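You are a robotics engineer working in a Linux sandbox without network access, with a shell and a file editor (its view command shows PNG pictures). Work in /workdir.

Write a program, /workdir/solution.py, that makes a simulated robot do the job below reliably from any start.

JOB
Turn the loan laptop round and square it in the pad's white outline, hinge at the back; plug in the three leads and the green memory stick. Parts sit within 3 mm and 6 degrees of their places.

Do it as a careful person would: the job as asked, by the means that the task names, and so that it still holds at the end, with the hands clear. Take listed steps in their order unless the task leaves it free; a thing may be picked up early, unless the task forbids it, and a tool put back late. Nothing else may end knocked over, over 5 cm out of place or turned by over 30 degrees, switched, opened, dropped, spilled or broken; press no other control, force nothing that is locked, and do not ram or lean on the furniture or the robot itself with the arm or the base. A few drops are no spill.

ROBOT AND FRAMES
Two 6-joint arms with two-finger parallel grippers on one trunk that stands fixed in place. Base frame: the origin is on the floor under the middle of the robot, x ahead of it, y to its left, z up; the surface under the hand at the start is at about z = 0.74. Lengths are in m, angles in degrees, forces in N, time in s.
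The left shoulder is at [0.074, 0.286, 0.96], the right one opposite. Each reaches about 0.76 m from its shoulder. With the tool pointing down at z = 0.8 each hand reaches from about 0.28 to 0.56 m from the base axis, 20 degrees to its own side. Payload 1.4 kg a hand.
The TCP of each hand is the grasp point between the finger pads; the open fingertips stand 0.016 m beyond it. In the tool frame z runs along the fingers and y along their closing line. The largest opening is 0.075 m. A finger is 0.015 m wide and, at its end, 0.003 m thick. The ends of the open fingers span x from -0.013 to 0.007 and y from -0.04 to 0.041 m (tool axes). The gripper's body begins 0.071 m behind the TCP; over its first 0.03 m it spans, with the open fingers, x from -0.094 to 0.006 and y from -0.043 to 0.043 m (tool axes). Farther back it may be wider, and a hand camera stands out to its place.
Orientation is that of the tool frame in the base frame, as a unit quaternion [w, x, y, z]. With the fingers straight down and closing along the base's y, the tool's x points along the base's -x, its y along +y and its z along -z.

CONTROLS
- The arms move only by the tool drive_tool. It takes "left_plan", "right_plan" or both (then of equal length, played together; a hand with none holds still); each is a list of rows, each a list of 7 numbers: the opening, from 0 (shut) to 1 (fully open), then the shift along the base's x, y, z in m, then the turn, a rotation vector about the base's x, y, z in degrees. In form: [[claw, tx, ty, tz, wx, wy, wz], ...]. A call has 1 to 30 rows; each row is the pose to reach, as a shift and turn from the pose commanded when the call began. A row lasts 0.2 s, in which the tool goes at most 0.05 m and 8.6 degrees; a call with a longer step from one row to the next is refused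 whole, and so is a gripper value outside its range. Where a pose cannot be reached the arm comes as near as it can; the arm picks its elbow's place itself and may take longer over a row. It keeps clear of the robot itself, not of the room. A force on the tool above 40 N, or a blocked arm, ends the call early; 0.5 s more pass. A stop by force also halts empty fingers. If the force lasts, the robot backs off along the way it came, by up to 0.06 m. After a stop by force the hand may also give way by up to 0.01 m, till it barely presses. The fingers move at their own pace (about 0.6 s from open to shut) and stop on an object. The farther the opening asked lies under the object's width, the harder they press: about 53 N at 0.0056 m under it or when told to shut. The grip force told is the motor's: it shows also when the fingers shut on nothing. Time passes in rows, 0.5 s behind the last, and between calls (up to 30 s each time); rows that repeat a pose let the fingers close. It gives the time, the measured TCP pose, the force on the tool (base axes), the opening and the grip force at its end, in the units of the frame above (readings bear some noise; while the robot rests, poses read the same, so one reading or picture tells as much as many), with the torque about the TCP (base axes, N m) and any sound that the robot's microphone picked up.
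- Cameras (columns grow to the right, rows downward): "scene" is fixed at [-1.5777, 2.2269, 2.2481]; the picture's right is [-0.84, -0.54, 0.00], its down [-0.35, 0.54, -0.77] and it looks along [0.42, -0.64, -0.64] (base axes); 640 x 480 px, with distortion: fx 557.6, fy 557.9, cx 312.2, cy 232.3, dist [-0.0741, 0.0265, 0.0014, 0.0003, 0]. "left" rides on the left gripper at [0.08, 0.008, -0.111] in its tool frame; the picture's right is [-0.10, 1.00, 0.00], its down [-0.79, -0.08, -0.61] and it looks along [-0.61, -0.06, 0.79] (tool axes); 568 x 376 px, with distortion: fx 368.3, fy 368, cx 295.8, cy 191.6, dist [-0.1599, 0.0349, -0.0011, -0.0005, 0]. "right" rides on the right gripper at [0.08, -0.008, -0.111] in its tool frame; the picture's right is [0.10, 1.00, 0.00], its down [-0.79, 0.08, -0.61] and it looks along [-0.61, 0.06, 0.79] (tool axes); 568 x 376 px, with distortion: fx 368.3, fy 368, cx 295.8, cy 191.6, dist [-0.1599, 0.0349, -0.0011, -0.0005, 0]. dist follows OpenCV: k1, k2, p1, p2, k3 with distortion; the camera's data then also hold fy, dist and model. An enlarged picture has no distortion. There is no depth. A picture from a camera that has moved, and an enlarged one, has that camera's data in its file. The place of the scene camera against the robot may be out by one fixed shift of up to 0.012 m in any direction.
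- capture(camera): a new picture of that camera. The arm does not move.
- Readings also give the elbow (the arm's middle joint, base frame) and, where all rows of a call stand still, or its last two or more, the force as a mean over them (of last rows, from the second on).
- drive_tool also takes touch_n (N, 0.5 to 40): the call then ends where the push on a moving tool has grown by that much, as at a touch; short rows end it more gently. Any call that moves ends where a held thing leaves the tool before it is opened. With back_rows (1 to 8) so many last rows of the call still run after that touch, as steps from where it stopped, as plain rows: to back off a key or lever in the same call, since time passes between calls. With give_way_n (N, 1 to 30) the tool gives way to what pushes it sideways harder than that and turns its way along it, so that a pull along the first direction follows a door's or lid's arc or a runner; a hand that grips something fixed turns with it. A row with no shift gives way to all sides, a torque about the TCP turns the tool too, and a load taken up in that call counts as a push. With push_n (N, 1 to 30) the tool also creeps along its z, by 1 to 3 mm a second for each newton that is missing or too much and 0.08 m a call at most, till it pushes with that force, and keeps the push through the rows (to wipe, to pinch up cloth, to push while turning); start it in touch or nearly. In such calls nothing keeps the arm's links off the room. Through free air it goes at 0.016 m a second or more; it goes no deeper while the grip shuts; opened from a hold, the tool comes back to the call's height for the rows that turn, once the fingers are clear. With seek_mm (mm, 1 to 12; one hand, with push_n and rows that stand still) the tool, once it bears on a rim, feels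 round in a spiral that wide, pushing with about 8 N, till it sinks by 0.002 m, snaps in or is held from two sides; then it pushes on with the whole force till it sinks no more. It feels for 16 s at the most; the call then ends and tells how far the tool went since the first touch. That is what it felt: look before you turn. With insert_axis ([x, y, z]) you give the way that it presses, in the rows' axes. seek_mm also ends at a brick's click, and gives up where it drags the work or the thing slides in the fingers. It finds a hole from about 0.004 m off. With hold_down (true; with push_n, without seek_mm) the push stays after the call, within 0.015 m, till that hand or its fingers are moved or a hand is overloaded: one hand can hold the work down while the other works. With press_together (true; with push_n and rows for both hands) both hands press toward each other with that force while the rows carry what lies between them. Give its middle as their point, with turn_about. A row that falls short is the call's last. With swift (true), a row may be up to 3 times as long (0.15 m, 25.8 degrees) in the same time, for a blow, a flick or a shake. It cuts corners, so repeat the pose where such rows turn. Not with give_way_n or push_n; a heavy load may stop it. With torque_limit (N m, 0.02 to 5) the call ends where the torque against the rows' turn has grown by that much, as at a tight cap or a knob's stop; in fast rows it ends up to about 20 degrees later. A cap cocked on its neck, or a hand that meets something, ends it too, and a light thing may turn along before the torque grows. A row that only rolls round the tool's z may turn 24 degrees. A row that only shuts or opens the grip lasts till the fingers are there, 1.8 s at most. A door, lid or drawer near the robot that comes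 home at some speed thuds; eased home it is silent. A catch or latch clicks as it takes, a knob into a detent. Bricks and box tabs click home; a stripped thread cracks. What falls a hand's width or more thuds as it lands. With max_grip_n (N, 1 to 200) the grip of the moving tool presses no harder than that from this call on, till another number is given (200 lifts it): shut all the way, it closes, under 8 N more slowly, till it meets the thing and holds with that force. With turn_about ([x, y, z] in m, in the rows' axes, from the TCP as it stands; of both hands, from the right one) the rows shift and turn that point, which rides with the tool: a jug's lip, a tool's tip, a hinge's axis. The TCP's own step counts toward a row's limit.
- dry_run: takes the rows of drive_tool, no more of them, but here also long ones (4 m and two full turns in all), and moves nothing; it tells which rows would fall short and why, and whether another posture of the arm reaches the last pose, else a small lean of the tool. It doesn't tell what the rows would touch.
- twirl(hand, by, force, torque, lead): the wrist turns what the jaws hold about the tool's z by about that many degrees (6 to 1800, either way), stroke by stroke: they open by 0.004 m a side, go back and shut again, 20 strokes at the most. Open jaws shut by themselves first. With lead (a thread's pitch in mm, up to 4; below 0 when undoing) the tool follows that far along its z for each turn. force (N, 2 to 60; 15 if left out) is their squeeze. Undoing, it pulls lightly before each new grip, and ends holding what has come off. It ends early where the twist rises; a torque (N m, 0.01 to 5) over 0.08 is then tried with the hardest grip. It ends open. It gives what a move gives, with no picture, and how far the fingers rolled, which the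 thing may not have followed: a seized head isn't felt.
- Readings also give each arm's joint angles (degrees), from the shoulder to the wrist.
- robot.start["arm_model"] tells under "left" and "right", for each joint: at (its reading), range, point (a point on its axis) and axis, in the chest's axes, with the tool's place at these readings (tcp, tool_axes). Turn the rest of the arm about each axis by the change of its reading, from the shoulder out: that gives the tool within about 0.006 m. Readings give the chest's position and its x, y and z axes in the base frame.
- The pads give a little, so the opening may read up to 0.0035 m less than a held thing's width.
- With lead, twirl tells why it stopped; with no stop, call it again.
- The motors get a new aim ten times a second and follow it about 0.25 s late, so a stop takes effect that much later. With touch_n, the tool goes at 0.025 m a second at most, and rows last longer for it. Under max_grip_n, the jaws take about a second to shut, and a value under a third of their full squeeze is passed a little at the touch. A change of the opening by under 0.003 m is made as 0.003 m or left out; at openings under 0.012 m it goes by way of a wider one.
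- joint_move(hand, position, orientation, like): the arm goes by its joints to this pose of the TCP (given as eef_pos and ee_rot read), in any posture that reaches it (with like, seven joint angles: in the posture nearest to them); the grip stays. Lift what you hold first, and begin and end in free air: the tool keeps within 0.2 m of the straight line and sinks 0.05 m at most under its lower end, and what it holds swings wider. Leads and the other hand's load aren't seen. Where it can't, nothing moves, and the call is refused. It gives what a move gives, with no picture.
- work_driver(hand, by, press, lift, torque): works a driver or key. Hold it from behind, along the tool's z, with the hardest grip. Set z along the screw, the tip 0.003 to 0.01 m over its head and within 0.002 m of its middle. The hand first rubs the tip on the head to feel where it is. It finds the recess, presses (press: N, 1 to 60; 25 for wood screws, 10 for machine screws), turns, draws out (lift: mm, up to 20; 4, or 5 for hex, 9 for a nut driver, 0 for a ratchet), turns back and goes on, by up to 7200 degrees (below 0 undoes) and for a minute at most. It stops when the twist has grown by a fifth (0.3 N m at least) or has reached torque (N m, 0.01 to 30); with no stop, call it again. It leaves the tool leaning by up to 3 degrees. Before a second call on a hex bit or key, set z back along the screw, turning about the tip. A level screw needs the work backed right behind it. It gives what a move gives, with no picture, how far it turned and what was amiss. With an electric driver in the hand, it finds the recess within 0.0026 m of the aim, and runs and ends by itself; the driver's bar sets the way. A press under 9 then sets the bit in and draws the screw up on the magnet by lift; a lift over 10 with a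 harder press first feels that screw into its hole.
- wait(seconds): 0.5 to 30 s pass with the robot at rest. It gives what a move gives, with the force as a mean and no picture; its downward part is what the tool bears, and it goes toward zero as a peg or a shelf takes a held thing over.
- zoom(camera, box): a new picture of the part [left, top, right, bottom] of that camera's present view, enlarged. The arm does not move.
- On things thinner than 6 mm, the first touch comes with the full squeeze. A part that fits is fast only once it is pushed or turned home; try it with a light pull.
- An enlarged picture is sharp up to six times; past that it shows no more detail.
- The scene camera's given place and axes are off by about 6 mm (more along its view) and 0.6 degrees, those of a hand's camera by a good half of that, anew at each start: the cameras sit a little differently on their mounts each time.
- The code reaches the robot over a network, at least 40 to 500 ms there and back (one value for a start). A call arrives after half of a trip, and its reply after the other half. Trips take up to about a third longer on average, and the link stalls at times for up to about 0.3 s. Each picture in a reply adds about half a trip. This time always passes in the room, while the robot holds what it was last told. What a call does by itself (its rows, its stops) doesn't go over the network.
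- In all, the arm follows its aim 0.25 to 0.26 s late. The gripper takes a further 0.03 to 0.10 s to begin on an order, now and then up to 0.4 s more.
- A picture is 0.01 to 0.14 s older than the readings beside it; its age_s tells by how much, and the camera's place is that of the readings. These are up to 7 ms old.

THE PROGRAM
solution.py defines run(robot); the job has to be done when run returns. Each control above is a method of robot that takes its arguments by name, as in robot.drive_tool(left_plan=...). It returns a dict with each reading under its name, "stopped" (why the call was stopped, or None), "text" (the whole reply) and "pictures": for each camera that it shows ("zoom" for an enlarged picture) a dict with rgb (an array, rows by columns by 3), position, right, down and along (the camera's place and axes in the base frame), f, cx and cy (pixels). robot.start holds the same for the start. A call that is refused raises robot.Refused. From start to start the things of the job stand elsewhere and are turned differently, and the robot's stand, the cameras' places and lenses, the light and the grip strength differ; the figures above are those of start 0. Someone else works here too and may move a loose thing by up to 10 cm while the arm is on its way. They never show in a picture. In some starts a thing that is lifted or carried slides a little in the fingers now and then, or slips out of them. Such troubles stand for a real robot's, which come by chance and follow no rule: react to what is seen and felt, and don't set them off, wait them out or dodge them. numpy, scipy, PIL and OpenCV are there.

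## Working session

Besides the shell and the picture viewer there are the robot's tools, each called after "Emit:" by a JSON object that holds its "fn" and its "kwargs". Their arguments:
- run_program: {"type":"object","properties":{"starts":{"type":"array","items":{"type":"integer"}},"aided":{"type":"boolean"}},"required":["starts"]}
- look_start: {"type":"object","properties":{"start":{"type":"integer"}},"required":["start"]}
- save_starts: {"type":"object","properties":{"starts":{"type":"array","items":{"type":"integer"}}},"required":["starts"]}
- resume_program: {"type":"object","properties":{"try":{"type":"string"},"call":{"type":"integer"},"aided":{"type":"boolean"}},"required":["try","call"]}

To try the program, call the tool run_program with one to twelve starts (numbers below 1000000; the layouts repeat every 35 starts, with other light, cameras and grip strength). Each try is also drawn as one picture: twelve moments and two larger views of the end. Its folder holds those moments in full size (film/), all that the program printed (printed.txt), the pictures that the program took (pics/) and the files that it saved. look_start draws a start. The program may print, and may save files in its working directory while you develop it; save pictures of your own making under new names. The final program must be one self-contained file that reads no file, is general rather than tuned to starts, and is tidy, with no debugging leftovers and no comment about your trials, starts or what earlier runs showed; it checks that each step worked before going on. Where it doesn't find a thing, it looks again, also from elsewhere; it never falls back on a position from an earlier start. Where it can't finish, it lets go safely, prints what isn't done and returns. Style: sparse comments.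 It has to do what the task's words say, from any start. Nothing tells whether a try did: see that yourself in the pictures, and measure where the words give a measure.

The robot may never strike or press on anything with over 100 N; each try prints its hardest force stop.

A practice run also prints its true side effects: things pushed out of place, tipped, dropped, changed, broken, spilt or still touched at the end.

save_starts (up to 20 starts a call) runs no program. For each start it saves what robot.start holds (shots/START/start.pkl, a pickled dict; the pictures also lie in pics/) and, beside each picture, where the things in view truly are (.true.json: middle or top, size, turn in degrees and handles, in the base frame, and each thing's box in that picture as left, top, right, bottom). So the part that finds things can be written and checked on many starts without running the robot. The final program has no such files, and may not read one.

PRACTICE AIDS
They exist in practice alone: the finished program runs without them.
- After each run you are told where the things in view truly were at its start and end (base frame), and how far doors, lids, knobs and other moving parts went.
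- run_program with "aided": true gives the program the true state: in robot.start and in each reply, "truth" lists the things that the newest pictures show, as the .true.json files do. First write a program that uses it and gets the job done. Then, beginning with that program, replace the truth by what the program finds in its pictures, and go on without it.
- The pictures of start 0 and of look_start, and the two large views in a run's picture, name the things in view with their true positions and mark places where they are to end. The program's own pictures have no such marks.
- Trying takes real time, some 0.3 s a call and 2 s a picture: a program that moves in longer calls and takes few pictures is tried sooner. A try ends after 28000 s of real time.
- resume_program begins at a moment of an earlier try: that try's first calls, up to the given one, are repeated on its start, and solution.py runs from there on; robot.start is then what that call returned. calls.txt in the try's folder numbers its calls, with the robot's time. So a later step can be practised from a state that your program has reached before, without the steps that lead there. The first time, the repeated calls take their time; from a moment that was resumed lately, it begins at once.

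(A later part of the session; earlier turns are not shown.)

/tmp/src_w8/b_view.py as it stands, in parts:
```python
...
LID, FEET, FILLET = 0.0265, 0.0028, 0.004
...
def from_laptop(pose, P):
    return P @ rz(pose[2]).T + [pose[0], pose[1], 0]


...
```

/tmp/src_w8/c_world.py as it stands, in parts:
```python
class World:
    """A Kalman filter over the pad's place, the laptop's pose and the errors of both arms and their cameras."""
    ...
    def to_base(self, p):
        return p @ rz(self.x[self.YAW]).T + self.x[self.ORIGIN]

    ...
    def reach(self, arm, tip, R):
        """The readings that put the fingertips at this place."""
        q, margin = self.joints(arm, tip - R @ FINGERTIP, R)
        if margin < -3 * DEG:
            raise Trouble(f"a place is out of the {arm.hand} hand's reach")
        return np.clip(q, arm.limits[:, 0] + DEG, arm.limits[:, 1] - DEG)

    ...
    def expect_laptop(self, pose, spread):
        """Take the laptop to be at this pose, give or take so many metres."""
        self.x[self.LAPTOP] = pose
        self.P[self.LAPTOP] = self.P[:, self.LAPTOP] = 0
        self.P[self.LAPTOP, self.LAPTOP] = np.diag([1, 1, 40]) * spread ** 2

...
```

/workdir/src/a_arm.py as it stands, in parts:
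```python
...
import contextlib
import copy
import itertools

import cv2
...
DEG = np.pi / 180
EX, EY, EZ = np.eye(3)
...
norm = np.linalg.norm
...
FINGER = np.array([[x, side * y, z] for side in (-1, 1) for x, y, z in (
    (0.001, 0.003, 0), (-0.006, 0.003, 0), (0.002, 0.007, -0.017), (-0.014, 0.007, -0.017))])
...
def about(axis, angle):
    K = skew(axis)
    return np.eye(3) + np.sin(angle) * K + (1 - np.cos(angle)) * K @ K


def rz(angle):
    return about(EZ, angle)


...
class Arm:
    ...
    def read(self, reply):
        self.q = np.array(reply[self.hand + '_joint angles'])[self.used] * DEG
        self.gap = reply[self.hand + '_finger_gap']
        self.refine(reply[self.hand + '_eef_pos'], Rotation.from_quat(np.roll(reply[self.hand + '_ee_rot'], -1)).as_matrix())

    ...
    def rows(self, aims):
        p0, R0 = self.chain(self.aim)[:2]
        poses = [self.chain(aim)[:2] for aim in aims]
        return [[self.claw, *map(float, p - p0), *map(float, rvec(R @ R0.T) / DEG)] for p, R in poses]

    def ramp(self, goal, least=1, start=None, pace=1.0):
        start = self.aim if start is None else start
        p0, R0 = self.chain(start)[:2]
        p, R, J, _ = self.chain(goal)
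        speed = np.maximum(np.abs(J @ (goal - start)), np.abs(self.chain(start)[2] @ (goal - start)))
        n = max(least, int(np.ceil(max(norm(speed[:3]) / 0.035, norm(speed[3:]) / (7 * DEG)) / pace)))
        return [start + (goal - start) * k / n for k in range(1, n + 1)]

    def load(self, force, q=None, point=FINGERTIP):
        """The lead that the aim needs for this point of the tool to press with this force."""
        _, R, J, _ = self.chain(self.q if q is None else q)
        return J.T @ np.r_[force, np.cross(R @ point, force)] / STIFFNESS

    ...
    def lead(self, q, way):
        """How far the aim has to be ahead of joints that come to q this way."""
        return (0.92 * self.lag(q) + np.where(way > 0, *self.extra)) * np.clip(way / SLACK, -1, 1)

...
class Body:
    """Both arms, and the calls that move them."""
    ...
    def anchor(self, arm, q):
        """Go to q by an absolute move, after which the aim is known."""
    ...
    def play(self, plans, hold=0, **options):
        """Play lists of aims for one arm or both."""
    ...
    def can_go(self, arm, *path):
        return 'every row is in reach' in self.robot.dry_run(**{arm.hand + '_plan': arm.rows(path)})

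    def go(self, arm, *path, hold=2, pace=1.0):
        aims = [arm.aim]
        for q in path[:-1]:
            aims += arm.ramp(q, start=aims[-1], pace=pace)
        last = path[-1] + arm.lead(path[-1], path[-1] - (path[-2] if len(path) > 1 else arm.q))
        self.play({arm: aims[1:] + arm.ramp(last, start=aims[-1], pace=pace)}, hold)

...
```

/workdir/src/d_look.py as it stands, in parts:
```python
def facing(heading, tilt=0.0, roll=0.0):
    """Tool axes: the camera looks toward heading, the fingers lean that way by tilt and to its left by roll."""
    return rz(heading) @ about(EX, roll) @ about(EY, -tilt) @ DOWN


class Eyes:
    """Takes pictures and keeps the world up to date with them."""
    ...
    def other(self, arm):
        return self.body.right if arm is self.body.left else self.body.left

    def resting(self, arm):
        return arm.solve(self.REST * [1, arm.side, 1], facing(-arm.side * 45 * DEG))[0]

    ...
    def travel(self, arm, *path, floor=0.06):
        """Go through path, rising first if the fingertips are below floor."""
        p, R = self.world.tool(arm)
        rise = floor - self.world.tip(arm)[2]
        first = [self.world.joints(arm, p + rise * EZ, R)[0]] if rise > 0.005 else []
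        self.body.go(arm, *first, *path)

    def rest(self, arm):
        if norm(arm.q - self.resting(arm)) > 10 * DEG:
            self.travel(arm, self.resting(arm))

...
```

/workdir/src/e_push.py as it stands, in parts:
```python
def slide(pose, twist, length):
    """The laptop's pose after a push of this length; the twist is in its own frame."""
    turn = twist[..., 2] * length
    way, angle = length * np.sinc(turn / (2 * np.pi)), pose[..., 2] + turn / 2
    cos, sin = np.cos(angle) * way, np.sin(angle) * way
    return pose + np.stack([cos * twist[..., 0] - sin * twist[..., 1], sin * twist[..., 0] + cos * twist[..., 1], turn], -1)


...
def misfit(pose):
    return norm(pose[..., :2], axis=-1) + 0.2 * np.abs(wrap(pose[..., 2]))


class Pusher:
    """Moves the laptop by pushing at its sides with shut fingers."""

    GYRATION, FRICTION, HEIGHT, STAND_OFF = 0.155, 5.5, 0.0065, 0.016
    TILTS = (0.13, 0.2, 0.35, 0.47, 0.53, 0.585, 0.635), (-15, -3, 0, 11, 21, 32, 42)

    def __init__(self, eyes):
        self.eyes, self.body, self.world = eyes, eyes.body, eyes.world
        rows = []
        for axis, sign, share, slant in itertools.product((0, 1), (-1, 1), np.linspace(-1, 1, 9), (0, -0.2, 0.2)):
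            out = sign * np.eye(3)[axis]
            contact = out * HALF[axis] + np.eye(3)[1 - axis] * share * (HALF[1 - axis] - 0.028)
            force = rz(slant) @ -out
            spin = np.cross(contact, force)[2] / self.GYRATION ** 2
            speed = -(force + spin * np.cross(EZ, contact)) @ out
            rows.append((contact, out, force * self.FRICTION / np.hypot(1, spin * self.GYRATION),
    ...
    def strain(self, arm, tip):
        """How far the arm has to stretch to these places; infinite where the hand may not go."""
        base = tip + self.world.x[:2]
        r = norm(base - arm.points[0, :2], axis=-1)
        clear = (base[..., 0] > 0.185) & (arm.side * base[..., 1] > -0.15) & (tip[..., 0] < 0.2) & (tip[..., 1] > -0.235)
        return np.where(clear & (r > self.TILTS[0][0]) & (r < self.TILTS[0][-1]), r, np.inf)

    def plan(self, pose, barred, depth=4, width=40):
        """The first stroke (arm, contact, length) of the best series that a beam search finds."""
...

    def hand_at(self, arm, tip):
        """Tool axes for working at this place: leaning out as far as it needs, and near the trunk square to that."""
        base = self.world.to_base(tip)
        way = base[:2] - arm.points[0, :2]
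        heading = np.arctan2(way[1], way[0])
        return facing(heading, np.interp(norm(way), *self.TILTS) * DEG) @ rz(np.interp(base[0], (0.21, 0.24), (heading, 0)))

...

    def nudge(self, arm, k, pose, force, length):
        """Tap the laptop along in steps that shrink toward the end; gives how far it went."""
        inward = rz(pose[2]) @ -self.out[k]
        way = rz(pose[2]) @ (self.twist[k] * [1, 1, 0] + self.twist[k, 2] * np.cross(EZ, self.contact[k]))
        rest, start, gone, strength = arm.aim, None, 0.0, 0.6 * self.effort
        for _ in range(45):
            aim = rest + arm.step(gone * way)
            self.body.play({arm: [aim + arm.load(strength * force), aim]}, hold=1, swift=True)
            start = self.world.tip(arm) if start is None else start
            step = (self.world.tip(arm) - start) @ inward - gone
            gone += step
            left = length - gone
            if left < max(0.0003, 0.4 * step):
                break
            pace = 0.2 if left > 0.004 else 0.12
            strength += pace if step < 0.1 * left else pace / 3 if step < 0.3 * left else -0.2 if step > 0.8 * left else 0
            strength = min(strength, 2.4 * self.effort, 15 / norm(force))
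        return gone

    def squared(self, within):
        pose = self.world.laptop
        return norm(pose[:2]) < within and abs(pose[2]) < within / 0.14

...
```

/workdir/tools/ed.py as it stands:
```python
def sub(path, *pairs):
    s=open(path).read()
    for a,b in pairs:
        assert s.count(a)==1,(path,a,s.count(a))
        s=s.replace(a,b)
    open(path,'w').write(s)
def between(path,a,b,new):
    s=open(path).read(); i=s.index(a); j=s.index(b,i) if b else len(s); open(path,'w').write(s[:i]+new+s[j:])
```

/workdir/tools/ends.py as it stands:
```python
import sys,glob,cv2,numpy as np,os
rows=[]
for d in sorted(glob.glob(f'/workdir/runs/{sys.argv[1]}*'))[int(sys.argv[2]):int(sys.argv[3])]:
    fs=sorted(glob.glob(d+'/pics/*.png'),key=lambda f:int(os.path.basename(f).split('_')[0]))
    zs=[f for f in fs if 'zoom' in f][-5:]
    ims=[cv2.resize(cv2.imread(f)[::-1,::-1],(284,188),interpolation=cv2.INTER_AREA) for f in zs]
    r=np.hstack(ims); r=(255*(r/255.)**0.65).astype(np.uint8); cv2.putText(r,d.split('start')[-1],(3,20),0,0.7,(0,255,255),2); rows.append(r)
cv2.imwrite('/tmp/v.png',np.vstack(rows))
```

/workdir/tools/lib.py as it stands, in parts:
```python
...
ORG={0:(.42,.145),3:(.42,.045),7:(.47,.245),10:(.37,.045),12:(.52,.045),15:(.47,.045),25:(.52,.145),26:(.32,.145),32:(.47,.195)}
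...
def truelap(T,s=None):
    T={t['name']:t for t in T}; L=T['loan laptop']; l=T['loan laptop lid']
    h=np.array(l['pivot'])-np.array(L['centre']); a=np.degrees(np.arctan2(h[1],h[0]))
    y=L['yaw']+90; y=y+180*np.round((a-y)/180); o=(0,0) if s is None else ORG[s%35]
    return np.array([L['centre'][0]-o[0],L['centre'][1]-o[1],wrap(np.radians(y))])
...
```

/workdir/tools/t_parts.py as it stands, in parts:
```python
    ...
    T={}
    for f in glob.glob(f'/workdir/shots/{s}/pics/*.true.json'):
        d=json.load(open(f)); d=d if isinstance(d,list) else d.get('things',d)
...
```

View /tmp/v.png

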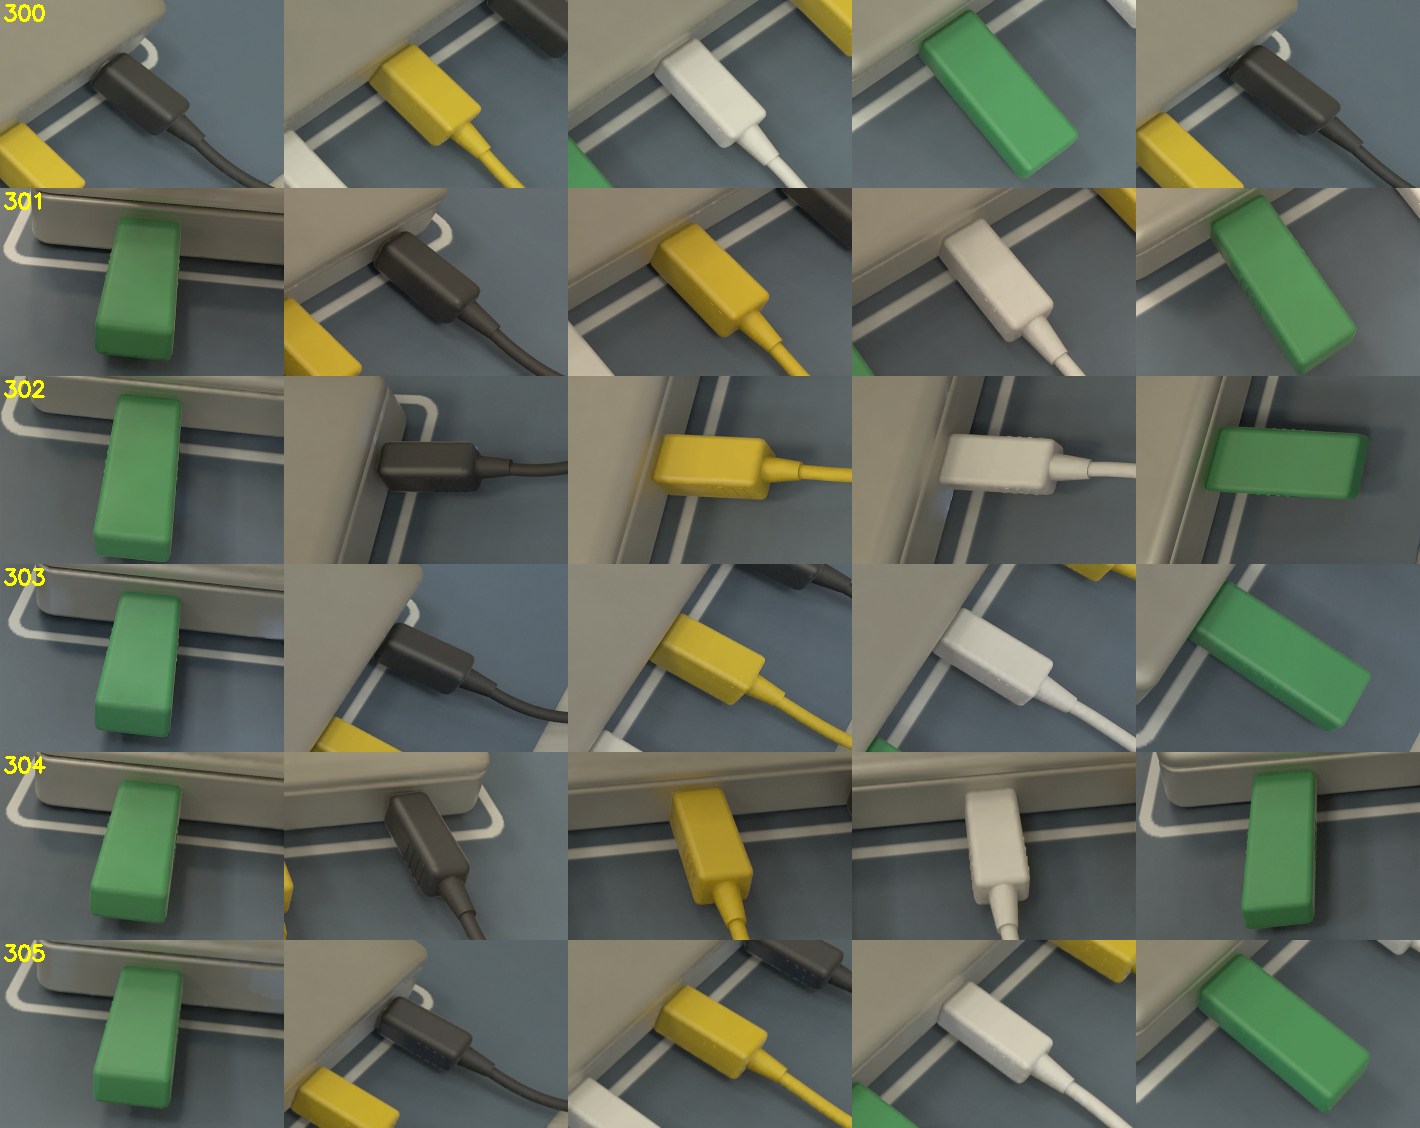

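```bash
cd /workdir && python3 tools/ends.py 037 6 12 && ./mk
```

```text
(no output)
```

View /tmp/v.png

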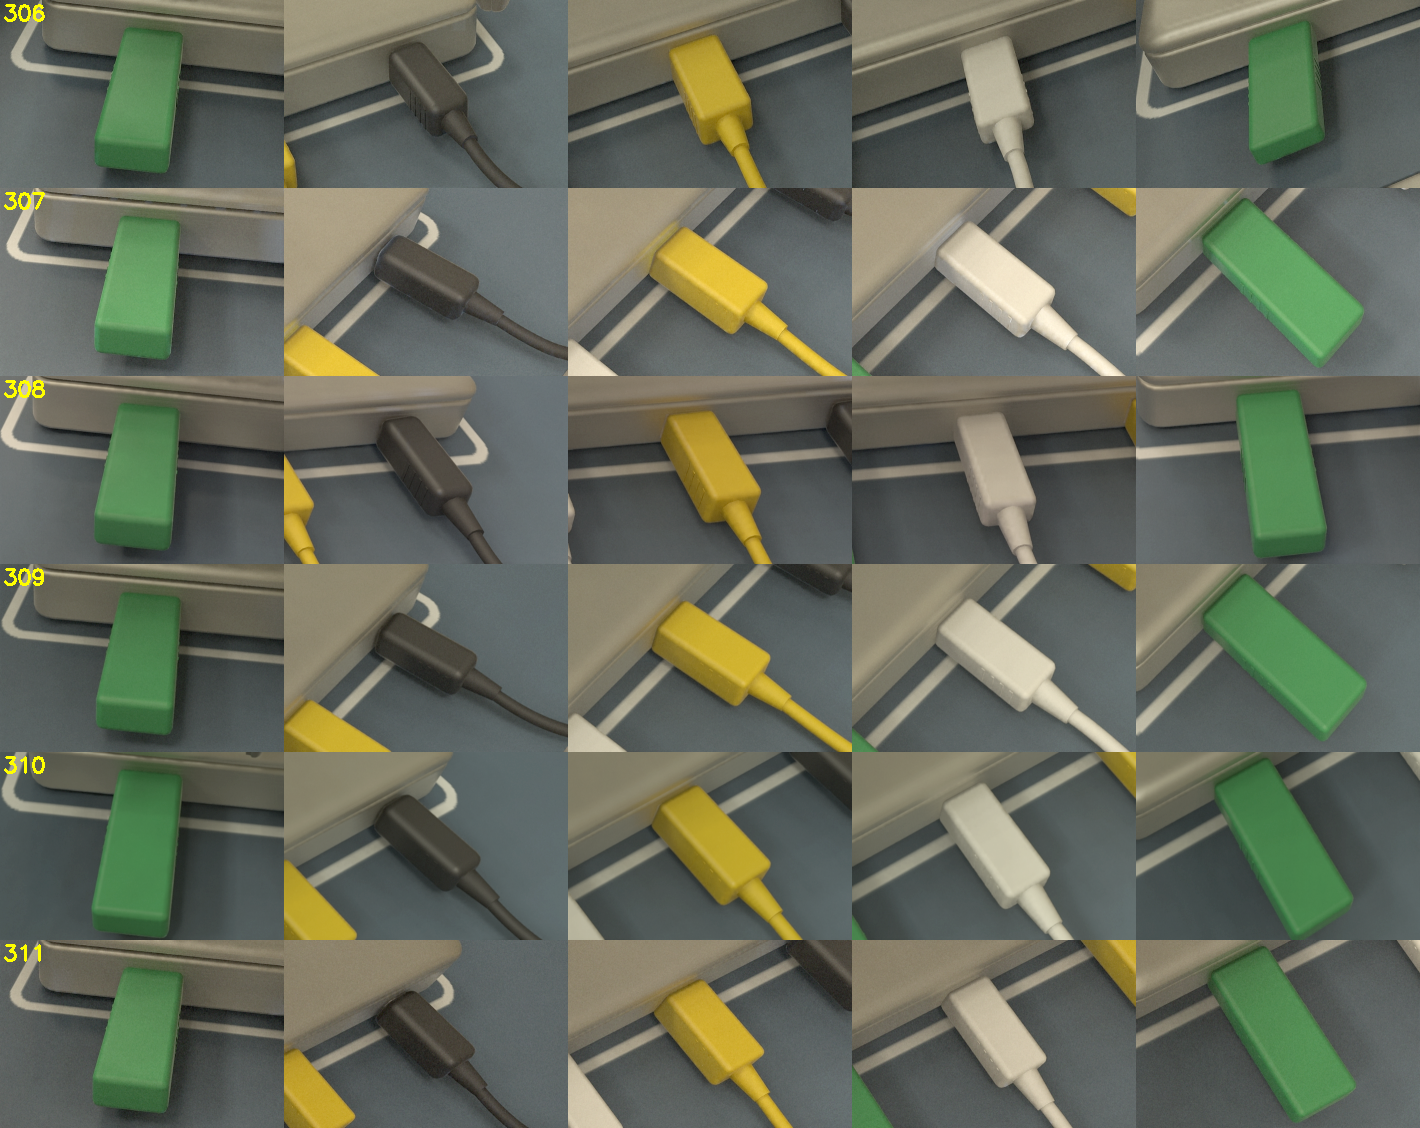

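Emit:
{"fn": "run_program", "kwargs": {"starts": [303], "aided": true}}

```text
start 303: the program ran to its end; ended at 513 s after 354 calls; force stops 0; side effects: none; picture: runs/038_start303/film.png
truly, at the start (base frame, m): loan laptop middle [0.361, 0.09, 0.751], turned 62.0 degrees; black power plug middle [0.492, -0.237, 0.746], turned -1.0 degrees; yellow network plug middle [0.396, -0.212, 0.746], turned 4.0 degrees; white screen plug middle [0.328, -0.208, 0.745], turned -5.0 degrees; green memory stick middle [0.236, -0.18, 0.745], turned -35.0 degrees; loan laptop lid middle [0.362, 0.089, 0.764], turned to -0.0 degrees (shut 0.0, open 110.0); white screen lead middle [0.485, -0.353, 0.743]; yellow network lead middle [0.534, -0.313, 0.743]; black power lead middle [0.586, -0.279, 0.743]
truly, at the end (base frame, m): loan laptop middle [0.37, 0.095, 0.751], turned -90.0 degrees; yellow network plug middle [0.4, -0.08, 0.752], turned 1.0 degrees; white screen plug middle [0.348, -0.083, 0.752], turned 0.0 degrees; green memory stick middle [0.296, -0.084, 0.752], turned 0.0 degrees; white screen lead middle [0.489, -0.28, 0.744]; loan laptop lid middle [0.369, 0.095, 0.764], turned to -0.0 degrees (shut 0.0, open 110.0); yellow network lead middle [0.529, -0.23, 0.744]
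truly, parts that move: loan laptop lid turns from 0 (shut) to 110 (open) degrees: -0 at the start, -0 to -0 on the way, -0 at the end
END lap [-0.   0.1] -0.0 true (array([-0.,  0.]), 0.0) [1, 1, 1, 1] 513 s 354 calls b15+ y15+ w12+ g12+ strokes 11 picks 5 scans 5
```

```bash
cd /workdir && ls runs/037_start303; awk '{printf "%s%s ", $1, substr($4,1,3)}' runs/037_start303/calls.txt | cut -c1-1500
```

```text
calls.txt
film
film.png
pics
printed.txt
solution.py
1joi 2joi 3dri 4dri 5cap 6dri 7dri 8cap 9dri 10dri 11cap 12dri 13dry 14dri 15dri 16dri 17dri 18dri 19joi 20cap 21dri 22dry 23dri 24dri 25dri 26dri 27dri 28joi 29cap 30dri 31dry 32dri 33dri 34dri 35dri 36dri 37joi 38cap 39dry 40dri 41dri 42dri 43dri 44dri 45joi 46cap 47dri 48joi 49cap 50dry 51dri 52dri 53dri 54dri 55dri 56joi 57cap 58dry 59dri 60dri 61dri 62dry 63joi 64dri 65dri 66joi 67cap 68dri 69dry 70dri 71dri 72dri 73dri 74dri 75joi 76cap 77dry 78dri 79dri 80dri 81dry 82joi 83dri 84dri 85joi 86cap 87dri 88dry 89dry 90dry 91dri 92dri 93dri 94dri 95dri 96joi 97cap 98dry 99dri 100dri 101dri 102dry 103joi 104dri 105dri 106joi 107cap 108dri 109dry 110dry 111dry 112dri 113dri 114dri 115dri 116joi 117cap 118dri 119dry 120dry 121dry 122dri 123dri 124dri 125dri 126joi 127cap 128dri 129dry 130dry 131dri 132dri 133dri 134dry 135joi 136dri 137dri 138joi 139cap 140dri 141dry 142dry 143dri 144dri 145dri 146dry 147joi 148dri 149dri 150joi 151cap 152dri 153dry 154dry 155dri 156dri 157dri 158dry 159joi 160dri 161dri 162joi 163cap 164dri 165dry 166dri 167dri 168dri 169dri 170dri 171joi 172cap 173dry 174dri 175dri 176dri 177dri 178dri 179joi 180cap 181dri 182joi 183cap 184dri 185dry 186dri 187dri 188dri 189dri 190dri 191dri 192dri 193dri 194dri 195dri 196dri 197dri 198joi 199cap 200dri 201dry 202dri 203dri 204dri 205dri 206dri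 207dri 208dri 209dri 210dri 211dri 212dri 213joi 214cap 215dri 216dry 217dri 218dri 219dri 220dri 221dri 222dri 223dri 224dri 225dri 226joi 227cap 228dri 229joi 230ca
```

```bash
cd /workdir && cat > solution.py <<'E'
def run(robot):
    r = robot.start
    print(r['left_eef_pos'], r['left_joint angles'], [(k, v) for k, v in r.items() if 'reach' in k])
E
```

```text
(no output)
```

Emit:
{"fn": "resume_program", "kwargs": {"try": "037_start303", "call": 61}}

```text
start 303: the program ran to its end; ended at 118 s after 0 calls; force stops 0; side effects: loan laptop lid is still touched; picture: runs/039_start303/film.png
truly, at the start (base frame, m): loan laptop middle [0.361, 0.09, 0.751], turned 62.0 degrees; black power plug middle [0.492, -0.237, 0.746], turned -1.0 degrees; yellow network plug middle [0.396, -0.212, 0.746], turned 4.0 degrees; white screen plug middle [0.328, -0.208, 0.745], turned -5.0 degrees; green memory stick middle [0.236, -0.18, 0.745], turned -35.0 degrees; loan laptop lid middle [0.362, 0.089, 0.764], turned to -0.0 degrees (shut 0.0, open 110.0); white screen lead middle [0.485, -0.353, 0.743]; yellow network lead middle [0.534, -0.313, 0.743]; black power lead middle [0.586, -0.279, 0.743]
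truly, at the end (base frame, m): loan laptop middle [0.38, 0.103, 0.751], turned -65.0 degrees; black power plug middle [0.492, -0.237, 0.746], turned -1.0 degrees; yellow network plug middle [0.396, -0.212, 0.746], turned 4.0 degrees; white screen plug middle [0.328, -0.208, 0.745], turned -5.0 degrees; green memory stick middle [0.236, -0.18, 0.745], turned -35.0 degrees; loan laptop lid middle [0.379, 0.103, 0.764], turned to -0.0 degrees (shut 0.0, open 110.0); white screen lead middle [0.485, -0.353, 0.743]; yellow network lead middle [0.534, -0.313, 0.743]; black power lead middle [0.586, -0.279, 0.743]
truly, parts that move: loan laptop lid turns from 0 (shut) to 110 (open) degrees: -0 at the start, -0 to -0 on the way, -0 at the end
[0.2045, 0.1617, 0.7647] [35.9, 19.1, 0.0, 140.0, 25.0, 90.1, 38.8] [('left hand out of reach, approached as far as the arm can', "row 3 (row 3: the arm would meet the robot's body; short by 0.009 m and 1.0 degrees)")]
```

Emit:
{"fn": "resume_program", "kwargs": {"try": "037_start303", "call": 133}}

```text
start 303: the program ran to its end; ended at 255 s after 0 calls; force stops 0; side effects: loan laptop lid is still touched; picture: runs/040_start303/film.png
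truly, at the start (base frame, m): loan laptop middle [0.361, 0.09, 0.751], turned 62.0 degrees; black power plug middle [0.492, -0.237, 0.746], turned -1.0 degrees; yellow network plug middle [0.396, -0.212, 0.746], turned 4.0 degrees; white screen plug middle [0.328, -0.208, 0.745], turned -5.0 degrees; green memory stick middle [0.236, -0.18, 0.745], turned -35.0 degrees; loan laptop lid middle [0.362, 0.089, 0.764], turned to -0.0 degrees (shut 0.0, open 110.0); white screen lead middle [0.485, -0.353, 0.743]; yellow network lead middle [0.534, -0.313, 0.743]; black power lead middle [0.586, -0.279, 0.743]
truly, at the end (base frame, m): loan laptop middle [0.364, 0.089, 0.751], turned -81.0 degrees; white screen plug middle [0.328, -0.208, 0.745], turned -5.0 degrees; green memory stick middle [0.236, -0.18, 0.745], turned -35.0 degrees; loan laptop lid middle [0.363, 0.089, 0.764], turned to -0.0 degrees (shut 0.0, open 110.0); white screen lead middle [0.485, -0.353, 0.743]; yellow network lead middle [0.534, -0.313, 0.743]; black power lead middle [0.586, -0.279, 0.743]
truly, parts that move: loan laptop lid turns from 0 (shut) to 110 (open) degrees: -0 at the start, -0 to -0 on the way, -0 at the end
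[0.2173, 0.1599, 0.7643] [35.2, 20.6, 0.0, 137.6, 25.0, 90.0, 32.5] [('left hand out of reach, approached as far as the arm can', "row 2 (row 2: the arm would meet the robot's body; short by 0.009 m and 2.0 degrees)")]
```

```bash
cd /workdir && cat > /tmp/e.py <<'E'
from ed import *
between('src/e_push.py',"    def hand_at(","    def nudge(",'''    def hand_at(self, arm, tip, turn=0, lean=-90):
        """Tool axes for working at this place: in the arm's own plane, leaning out as far as it needs.

        To clear the trunk, the hand can turn straight ahead (by a share) and lean away from it (by at least so many degrees).
        """
        way = self.world.to_base(tip)[:2] - arm.points[0, :2]
        heading = np.arctan2(way[1], way[0])
        R = facing(heading, np.interp(norm(way), *self.TILTS) * DEG) @ rz(turn * heading)
        return about(EY, max(lean * DEG + np.arcsin(R[0, 2]), 0)) @ R

    def touching(self, arm, k, start, posture, length, gap=0.0, rise=0.0):
        """Joint angles with the fingers at contact k after a push of this length, and the force for sliding on."""
        pose = slide(start, self.twist[k], length)
        contact, out = from_laptop(pose, self.contact[k]), rz(pose[2]) @ self.out[k]
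        R = self.hand_at(arm, contact + self.STAND_OFF * out, *posture)
        flank = (FINGER @ R.T @ -out).max()
        tip = contact + (gap + flank) * out + (self.HEIGHT + rise) * EZ
        force = rz(pose[2]) @ self.force[k] - 0.6 * norm(self.force[k]) * max(R[:, 2] @ out, 0) * EZ
        return self.world.reach(arm, tip, R), force

    def course(self, arm, k, length):
        """The course of a push (as a function like touching) in the first posture that has room for it, or None."""
        for posture in self.POSTURES:
            along = functools.partial(self.touching, arm, k, self.world.laptop, posture)
            with contextlib.suppress(Trouble):
                before, after = ([along(s, *offsets)[0] for offsets in self.RETREAT] for s in (0, length))
                pushing = [q + arm.load(share * self.effort * force, q)
                           for q, force in map(along, np.linspace(0, length + 0.005, 4)) for share in (0.6, 1.3)]
                if self.body.can_go(arm, *before[::-1], *pushing, *after):
                    return along
        return None

    def stroke(self, arm, k, length):
        """Carry out one push; tells whether the hand could go there."""
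        body, world, pose = self.body, self.world, self.world.laptop
        self.eyes.rest(self.eyes.other(arm))
        arm.claw = 0.0
        along = self.course(arm, k, length)
        if along is None:
            return False
        above, beside = (along(0, gap=0.012, rise=rise)[0] for rise in (0.045, 0))
        self.eyes.travel(arm, above, (above + beside) / 2, beside)
        if world.tip(arm)[2] > LID - 0.006:
            return True
        q, force = along(0, gap=-0.002)
        body.play({arm: arm.ramp(q + arm.lead(q, q - arm.q) + arm.load(0.35 * force), 3)}, hold=2)
        if length > 0.02 or misfit(slide(pose, self.twist[k], length)) > 0.06:
            length = self.sweep(arm, k, pose, along, length - 0.003)
        else:
            length = self.nudge(arm, k, pose, force, length)
        body.go(arm, *(along(length, *offsets)[0] for offsets in self.RETREAT), hold=0)
        world.expect_laptop(slide(pose, self.twist[k], length), 0.001 + 0.12 * length)
        return True

    def sweep(self, arm, k, pose, along, length):
        """Slide the laptop along in one move, and learn what force that takes; gives how far it went."""
        path = [along(s) for s in np.r_[np.linspace(0, length, 3 + int(length / 0.01)), length + 0.008]]
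        aims = [q + arm.load(self.effort * force, q) + arm.lead(q, ahead - q) for (q, force), (ahead, _) in zip(path, path[1:])]
        self.body.play({arm: arm.ramp(aims[0], 2) + aims[1:]}, hold=1)
        end = slide(pose, self.twist[k], length)
        short = (self.world.tip(arm) - self.world.tip(arm, path[-2][0])) @ rz(end[2]) @ self.out[k]
        if self.world.tip(arm)[2] < LID - 0.008:
            self.effort = np.clip(self.effort + np.clip(12 * short, -0.1, 0.1), 0.9, 1.8)
        return length - np.clip(short, -0.02, 0.03)

''')
sub('src/e_push.py',("""(-15, -3, 0, 11, 21, 32, 42)
""","""(-15, -3, 0, 11, 21, 32, 42)
    POSTURES = (), (0, 6), (1, 0), (1, 6), (1, 12)
    RETREAT = (0.012, 0.002), (0.016, 0.02), (0.016, 0.05)
"""))
sub('src/a_arm.py',("import copy\n","import copy\nimport functools\n"))
E
./py /tmp/e.py && cat > /tmp/a.py <<'E'
from lib import *
L={}
for s in range(35):
    f=glob.glob(f'/workdir/shots/{s}/pics/*.true.json')
    T={}
    for g in f:
        j=json.load(open(g)); j=j if isinstance(j,list) else j.get('things',j)
        for t in j: T[t['name']]=t
    try: L[s]=(ORG[s],truelap(list(T.values()),s).round(3).tolist())
    except Exception as e: print(s,repr(e))
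open('/tmp/exp.py','w').write('LAY='+repr(L)+'''
def run(robot):
    b = Body(robot); w = World(b); e = Eyes(b, w); pu = Pusher(e)
    for arm in (b.right, b.left):
        b.anchor(arm, e.resting(arm)); arm.claw = 0.0
    b.play({arm: [arm.aim] for arm in b.arms}, hold=3)
    out = open('map.txt', 'w'); rng = np.random.default_rng(0)
    for s, (o, pose) in LAY.items():
        w.x[:3] = *o, 0.741; w.x[4:7] = pose; t = ''
        for at in w.at.values(): w.x[at:at+6] = rng.normal(size=6) * np.array([0.6,0.6,0.6,1.8,1.8,2.2]) * DEG
        for n in range(16):
            if pu.squared(0.0012): break
            barred = []
            for _ in range(8):
                arm, k, l = pu.plan(w.laptop, barred); c = pu.course(arm, k, l)
                if c: break
                t += 'x'; barred.append((arm, pu.contact[k]))
            if not c: break
            t += str(pu.POSTURES.index(c.args[3])); w.x[4:7] = slide(w.laptop, pu.twist[k], l) + rng.normal(size=3) * [1,1,5] * (0.0004 + 0.06 * l)
        print(s, o, t, file=out, flush=True)
''')
E
./py /tmp/a.py; ./build /tmp/exp.py
```

```text
13 KeyError('loan laptop lid')
```

Emit:
{"fn": "run_program", "kwargs": {"starts": [96], "aided": true}}

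```text
start 96: the program ran to its end; ended at 51 s after 464 calls; force stops 0; side effects: none; picture: runs/041_start96/film.png
truly, at the start (base frame, m): loan laptop middle [0.321, 0.319, 0.751], turned -38.0 degrees; black power plug middle [0.415, -0.174, 0.746], turned 5.0 degrees; yellow network plug middle [0.337, -0.189, 0.746], turned -5.0 degrees; white screen plug middle [0.282, -0.135, 0.745], turned -8.0 degrees; green memory stick middle [0.253, -0.204, 0.745], turned 6.0 degrees; white screen lead middle [0.433, -0.29, 0.743]; yellow network lead middle [0.479, -0.27, 0.743]; black power lead middle [0.526, -0.218, 0.743]; loan laptop lid middle [0.32, 0.319, 0.764], turned to -0.0 degrees (shut 0.0, open 110.0)
truly, at the end (base frame, m): loan laptop middle [0.321, 0.319, 0.751], turned -38.0 degrees; black power plug middle [0.415, -0.174, 0.746], turned 5.0 degrees; yellow network plug middle [0.337, -0.189, 0.746], turned -5.0 degrees; white screen plug middle [0.282, -0.135, 0.745], turned -8.0 degrees; green memory stick middle [0.253, -0.204, 0.745], turned 6.0 degrees; loan laptop lid middle [0.32, 0.319, 0.764], turned to -0.0 degrees (shut 0.0, open 110.0); white screen lead middle [0.433, -0.29, 0.743]; yellow network lead middle [0.479, -0.27, 0.743]; black power lead middle [0.526, -0.218, 0.743]
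truly, parts that move: loan laptop lid turns from 0 (shut) to 110 (open) degrees: -0 at the start, -0 to -0 on the way, -0 at the end
```

```bash
cd /workdir && cat runs/041*/map.txt
```

```text
0 (0.42, 0.145) 000000000
1 (0.37, 0.195) 0000x0000
2 (0.37, 0.195) 000000000
3 (0.42, 0.045) 000000
4 (0.37, 0.145) 0000000
5 (0.37, 0.195) 00000
6 (0.37, 0.245) 0000
7 (0.47, 0.245) 000000000
8 (0.37, 0.245) 0000
9 (0.37, 0.195) 000000
10 (0.37, 0.045) 0000
11 (0.47, 0.095) 0000000000
12 (0.52, 0.045) 000000000000
14 (0.37, 0.195) 000000000
15 (0.47, 0.045) 000000000000
16 (0.37, 0.095) 0000x200
17 (0.42, 0.195) 000000000
18 (0.37, 0.145) 00000
19 (0.47, 0.095) 000000
20 (0.42, 0.145) 00001000
21 (0.42, 0.245) 00000
22 (0.37, 0.145) 000000
23 (0.37, 0.095) 0001030x40000
24 (0.37, 0.245) 0000
25 (0.52, 0.145) 0000000
26 (0.32, 0.145) 00xxx0xxx0xxx4xxxx4xxxx4xxxx0xxx0xxxx0xxx000
27 (0.47, 0.145) 00000000000
28 (0.42, 0.245) 00000
29 (0.47, 0.145) 0000000
30 (0.37, 0.195) 0000xx00000
31 (0.37, 0.145) 0000000
32 (0.47, 0.195) 0000000
33 (0.42, 0.195) 0000000000
34 (0.42, 0.145) 000000
```

```bash
cd /workdir && cp /tmp/exp.py /tmp/exp_lay.py && cat > /tmp/exp.py <<'E'
import re
def run(robot):
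    b = Body(robot); w = World(b); e = Eyes(b, w); pu = Pusher(e)
    for arm in (b.right, b.left):
        b.anchor(arm, e.resting(arm)); arm.claw = 0.0
    b.play({arm: [arm.aim] for arm in b.arms}, hold=3)
    out = open('map.txt', 'w'); w.x[:3] = 0.32, 0.145, 0.741; w.x[4:7] = -0.004, 0, 0; why = set()
    for arm, k in [(b.left, k) for k in (0, 6, 12, 18, 24)] + [(b.right, k) for k in (0, 6, 12)]:
        s = ''
        for posture in ((), (0, 6), (0, 12), (0.5, 6), (1, 0), (1, 6), (1, 12)):
            along = functools.partial(pu.touching, arm, k, w.laptop, posture)
            q, f = along(0)
            path = [along(0, *o)[0] for o in pu.RETREAT[::-1]] + [q + arm.load(sh * 1.15 * f, q) for sh in (0.3, 0.6, 1.0, 1.3, 2.0)]
            for i, p in enumerate(path):
                t = robot.dry_run(**{arm.hand + '_plan': arm.rows([p])})['text']
                s += ('Y' if 'every row' in t else 'b' if 'body' in t else '?') + ('|' if i == 2 else '')
                why.add(re.sub(r'[-\d.]+', '#', t)[:90])
            s += '  '
        print(arm.hand[0], '%2d' % k, s, file=out, flush=True)
    print(why, file=out)
E
./build /tmp/exp.py
```

```text
(no output)
```

Emit:
{"fn": "run_program", "kwargs": {"starts": [96], "aided": true}}

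```text
start 96: the program ran to its end; ended at 40 s after 451 calls; force stops 0; side effects: none; picture: runs/042_start96/film.png
truly, at the start (base frame, m): loan laptop middle [0.321, 0.319, 0.751], turned -38.0 degrees; black power plug middle [0.415, -0.174, 0.746], turned 5.0 degrees; yellow network plug middle [0.337, -0.189, 0.746], turned -5.0 degrees; white screen plug middle [0.282, -0.135, 0.745], turned -8.0 degrees; green memory stick middle [0.253, -0.204, 0.745], turned 6.0 degrees; white screen lead middle [0.433, -0.29, 0.743]; yellow network lead middle [0.479, -0.27, 0.743]; black power lead middle [0.526, -0.218, 0.743]; loan laptop lid middle [0.32, 0.319, 0.764], turned to -0.0 degrees (shut 0.0, open 110.0)
truly, at the end (base frame, m): loan laptop middle [0.321, 0.319, 0.751], turned -38.0 degrees; black power plug middle [0.415, -0.174, 0.746], turned 5.0 degrees; yellow network plug middle [0.337, -0.189, 0.746], turned -5.0 degrees; white screen plug middle [0.282, -0.135, 0.745], turned -8.0 degrees; green memory stick middle [0.253, -0.204, 0.745], turned 6.0 degrees; loan laptop lid middle [0.32, 0.319, 0.764], turned to -0.0 degrees (shut 0.0, open 110.0); white screen lead middle [0.433, -0.29, 0.743]; yellow network lead middle [0.479, -0.27, 0.743]; black power lead middle [0.526, -0.218, 0.743]
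truly, parts that move: loan laptop lid turns from 0 (shut) to 110 (open) degrees: -0 at the start, -0 to -0 on the way, -0 at the end
```

```bash
cd /workdir && cat runs/042*/map.txt; for r in 96 131 201 236; do ./sh 036_start$r 1 300 'xxx' | grep -A1 stroke | grep -v '^--' | cut -d' ' -f2- | sed 's/true.*//; s/look.*lap//' | tr '\n' ' '; echo; done
```

```text
l  0 bbb|YYYYY  Ybb|YYYYY  YbY|YYYYY  YbY|YYYYY  Ybb|YYYbb  YYY|YYYYb  YYY|YYYYY  
l  6 bbb|YYYYY  Ybb|YYYYY  YbY|YYYYY  YbY|YYYYY  bbb|YYbbb  Ybb|YYYYb  YYY|YYYYY  
l 12 bbb|YYYYY  Ybb|YYYYY  YbY|YYYYY  bbY|YYYbY  bbb|bYbbb  bbb|YYYbY  bbY|YYYYY  
l 18 bYY|YYYYY  bYY|YYYYY  YYY|YYYYY  bbb|YYYbY  bbb|YYYbY  bbb|YYYbY  bbb|YYYYY  
l 24 bbY|YYYYY  bbY|YYYYY  bbY|YYYYY  bbY|YYYYY  bbY|YYYYY  bbY|YYYYY  bbY|YYYYY  
r  0 bbb|YYYYY  Ybb|YYYYY  YbY|YYYYY  YbY|YYYYY  YYY|YYYYb  YYY|YYYYY  YYY|YYYYY  
r  6 bbb|YYYYY  Ybb|YYYYY  Ybb|YYYYY  YbY|YYYYY  YYY|YYYbb  YYY|YYYYY  YYY|YYYYY  
r 12 bbb|YYYYY  Ybb|YYYYY  Ybb|YYYYY  YbY|YYbYY  YYY|YYYbb  YYY|YYYYY  YYY|YYYYY  
{"right hand would fall short: row # (row #: the arm would meet the robot's body; short by #", "left hand would fall short: row # (row #: the arm would meet the robot's body; short by # ", 'every row is in reach'}
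stroke left 27 104.0 True  [-32.7 137.9] 34.8  stroke left 105 156.0 True  [ 6.7 37. ] 10.1  stroke left 105 43.7 True  [11.1 6.1] 3.5  stroke left 30 14.9 True  [1.6 5.7] 0.9  stroke left 105 7.2 True  [1.1 0.2] -0.0  stroke left 39 1.7 True  [-0.3 0.4] 0.1  
stroke left 27 104.0 True  [-32.7 136.7] 34.3  stroke left 105 156.0 True  [ 4.8 36.3] 9.9  stroke left 105 42.6 True  [9.2 8.6] 4.0  stroke left 27 16.0 True  [1.2 8.5] 1.2  stroke left 102 10.2 True  [1.6 0.1] -0.3  stroke left 45 1.2 True  [-0.8 0.2] 0.2  
stroke left 27 104.0 True  [-32.7 140.3] 35.2  stroke left 105 156.0 True  [ 8.8 41.1] 10.7  stroke left 102 47.6 True  [14.6 4. ] 4.5  stroke left 27 24.7 True  [1. 3.8] 0.6  stroke left 102 4.7 True  [1.8 0.4] -0.3  stroke left 50 2.3 True  [-0.5 0.5] 0.3  
stroke left 27 104.0 True  [-32.4 139. ] 34.8  stroke left 105 156.0 True  [ 7.5 38.8] 10.4  stroke left 105 45.5 True  [11.8 9.2] 4.0  stroke left 32 17.4 True  [1.3 7. ] 0.9  stroke left 106 8.2 True  [1.1 0.3] -0.4  stroke left 47 2.4 True  [-1.2 0.2] 0.3  stroke left 21 1.7 True  [1.5 0.1] -0.3  stroke left 48 2.1 True  [-0.4 0.4] 0.3  
```

```bash
cd /workdir && cat > /tmp/e.py <<'E'
from ed import *
sub('src/e_push.py',
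("""    POSTURES = (), (0, 6), (1, 0), (1, 6), (1, 12)
    RETREAT = (0.012, 0.002), (0.016, 0.02), (0.016, 0.05)
""","""    POSTURES = (), (0, 6), (1, 6), (1, 12)
    APPROACH, RETREAT = ((0.012, 0.045), (0.012, 0.022), (0.012, 0)), ((0.012, 0.002), (0.016, 0.02), (0.016, 0.05))
"""),
("""                before, after = ([along(s, *offsets)[0] for offsets in self.RETREAT] for s in (0, length))
""","""                down, up = ([along(s, *place)[0] for place in way] for s, way in ((0, self.APPROACH), (length, self.RETREAT)))
"""),
("*before[::-1], *pushing, *after","*down, down[2] + arm.lead(down[2], down[2] - down[1]), *pushing, *up"),
("""        above, beside = (along(0, gap=0.012, rise=rise)[0] for rise in (0.045, 0))
        self.eyes.travel(arm, above, (above + beside) / 2, beside)
""","""        self.eyes.travel(arm, *(along(0, *place)[0] for place in self.APPROACH))
"""),
("(along(length, *offsets)[0] for offsets in self.RETREAT)","(along(length, *place)[0] for place in self.RETREAT)"),
("""        clear = (base[..., 0] > 0.185) & (arm.side * base[..., 1] > -0.15) & (tip[..., 0] < 0.2) & (tip[..., 1] > -0.235)
""","""        clear = (base[..., 0] > np.interp(r, (0.17, 0.25), (0.203, 0.183))) & (arm.side * base[..., 1] > -0.16)
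        clear &= (tip[..., 0] < 0.2) & (tip[..., 1] > -0.235)
"""))
s=open('/tmp/exp_lay.py').read().replace("for s, (o, pose) in LAY.items():","for s, (o, pose) in [(26,(LAY[26][0],p)) for p in (LAY[26][1],LAY[26][1],(-0.007,0,0),(-0.003,0.002,0.02),(-0.014,0.02,0.06),(-0.03,0,0),(-0.005,0,-0.03),(-0.02,0.01,-0.1))]+[(k,LAY[k]) for k in (1,16,23,23,30,31,10)]:")
open('/tmp/exp.py','w').write(s)
E
./py /tmp/e.py; ./build /tmp/exp.py
```

```text
(no output)
```

Emit:
{"fn": "run_program", "kwargs": {"starts": [96], "aided": true}}

```text
start 96: the program ran to its end; ended at 26 s after 221 calls; force stops 0; side effects: none; picture: runs/043_start96/film.png
truly, at the start (base frame, m): loan laptop middle [0.321, 0.319, 0.751], turned -38.0 degrees; black power plug middle [0.415, -0.174, 0.746], turned 5.0 degrees; yellow network plug middle [0.337, -0.189, 0.746], turned -5.0 degrees; white screen plug middle [0.282, -0.135, 0.745], turned -8.0 degrees; green memory stick middle [0.253, -0.204, 0.745], turned 6.0 degrees; white screen lead middle [0.433, -0.29, 0.743]; yellow network lead middle [0.479, -0.27, 0.743]; black power lead middle [0.526, -0.218, 0.743]; loan laptop lid middle [0.32, 0.319, 0.764], turned to -0.0 degrees (shut 0.0, open 110.0)
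truly, at the end (base frame, m): loan laptop middle [0.321, 0.319, 0.751], turned -38.0 degrees; black power plug middle [0.415, -0.174, 0.746], turned 5.0 degrees; yellow network plug middle [0.337, -0.189, 0.746], turned -5.0 degrees; white screen plug middle [0.282, -0.135, 0.745], turned -8.0 degrees; green memory stick middle [0.253, -0.204, 0.745], turned 6.0 degrees; loan laptop lid middle [0.32, 0.319, 0.764], turned to -0.0 degrees (shut 0.0, open 110.0); white screen lead middle [0.433, -0.29, 0.743]; yellow network lead middle [0.479, -0.27, 0.743]; black power lead middle [0.526, -0.218, 0.743]
truly, parts that move: loan laptop lid turns from 0 (shut) to 110 (open) degrees: -0 at the start, -0 to -0 on the way, -0 at the end
```

```bash
cd /workdir && cat runs/043*/map.txt
```

```text
26 (0.32, 0.145) 00002
26 (0.32, 0.145) 0000002
26 (0.32, 0.145) 2
26 (0.32, 0.145) 000x3
26 (0.32, 0.145) 0x0x0x0xx0xx3x0x0x0x0xx2x0x20x3x0
26 (0.32, 0.145) 0000000000000000
26 (0.32, 0.145) 2020
26 (0.32, 0.145) 000x2
1 (0.37, 0.195) 00000010
16 (0.37, 0.095) 00000000
23 (0.37, 0.095) 0000000000
23 (0.37, 0.095) 0000020000
30 (0.37, 0.195) 0000000
31 (0.37, 0.145) 000000000
10 (0.37, 0.045) 00000
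```

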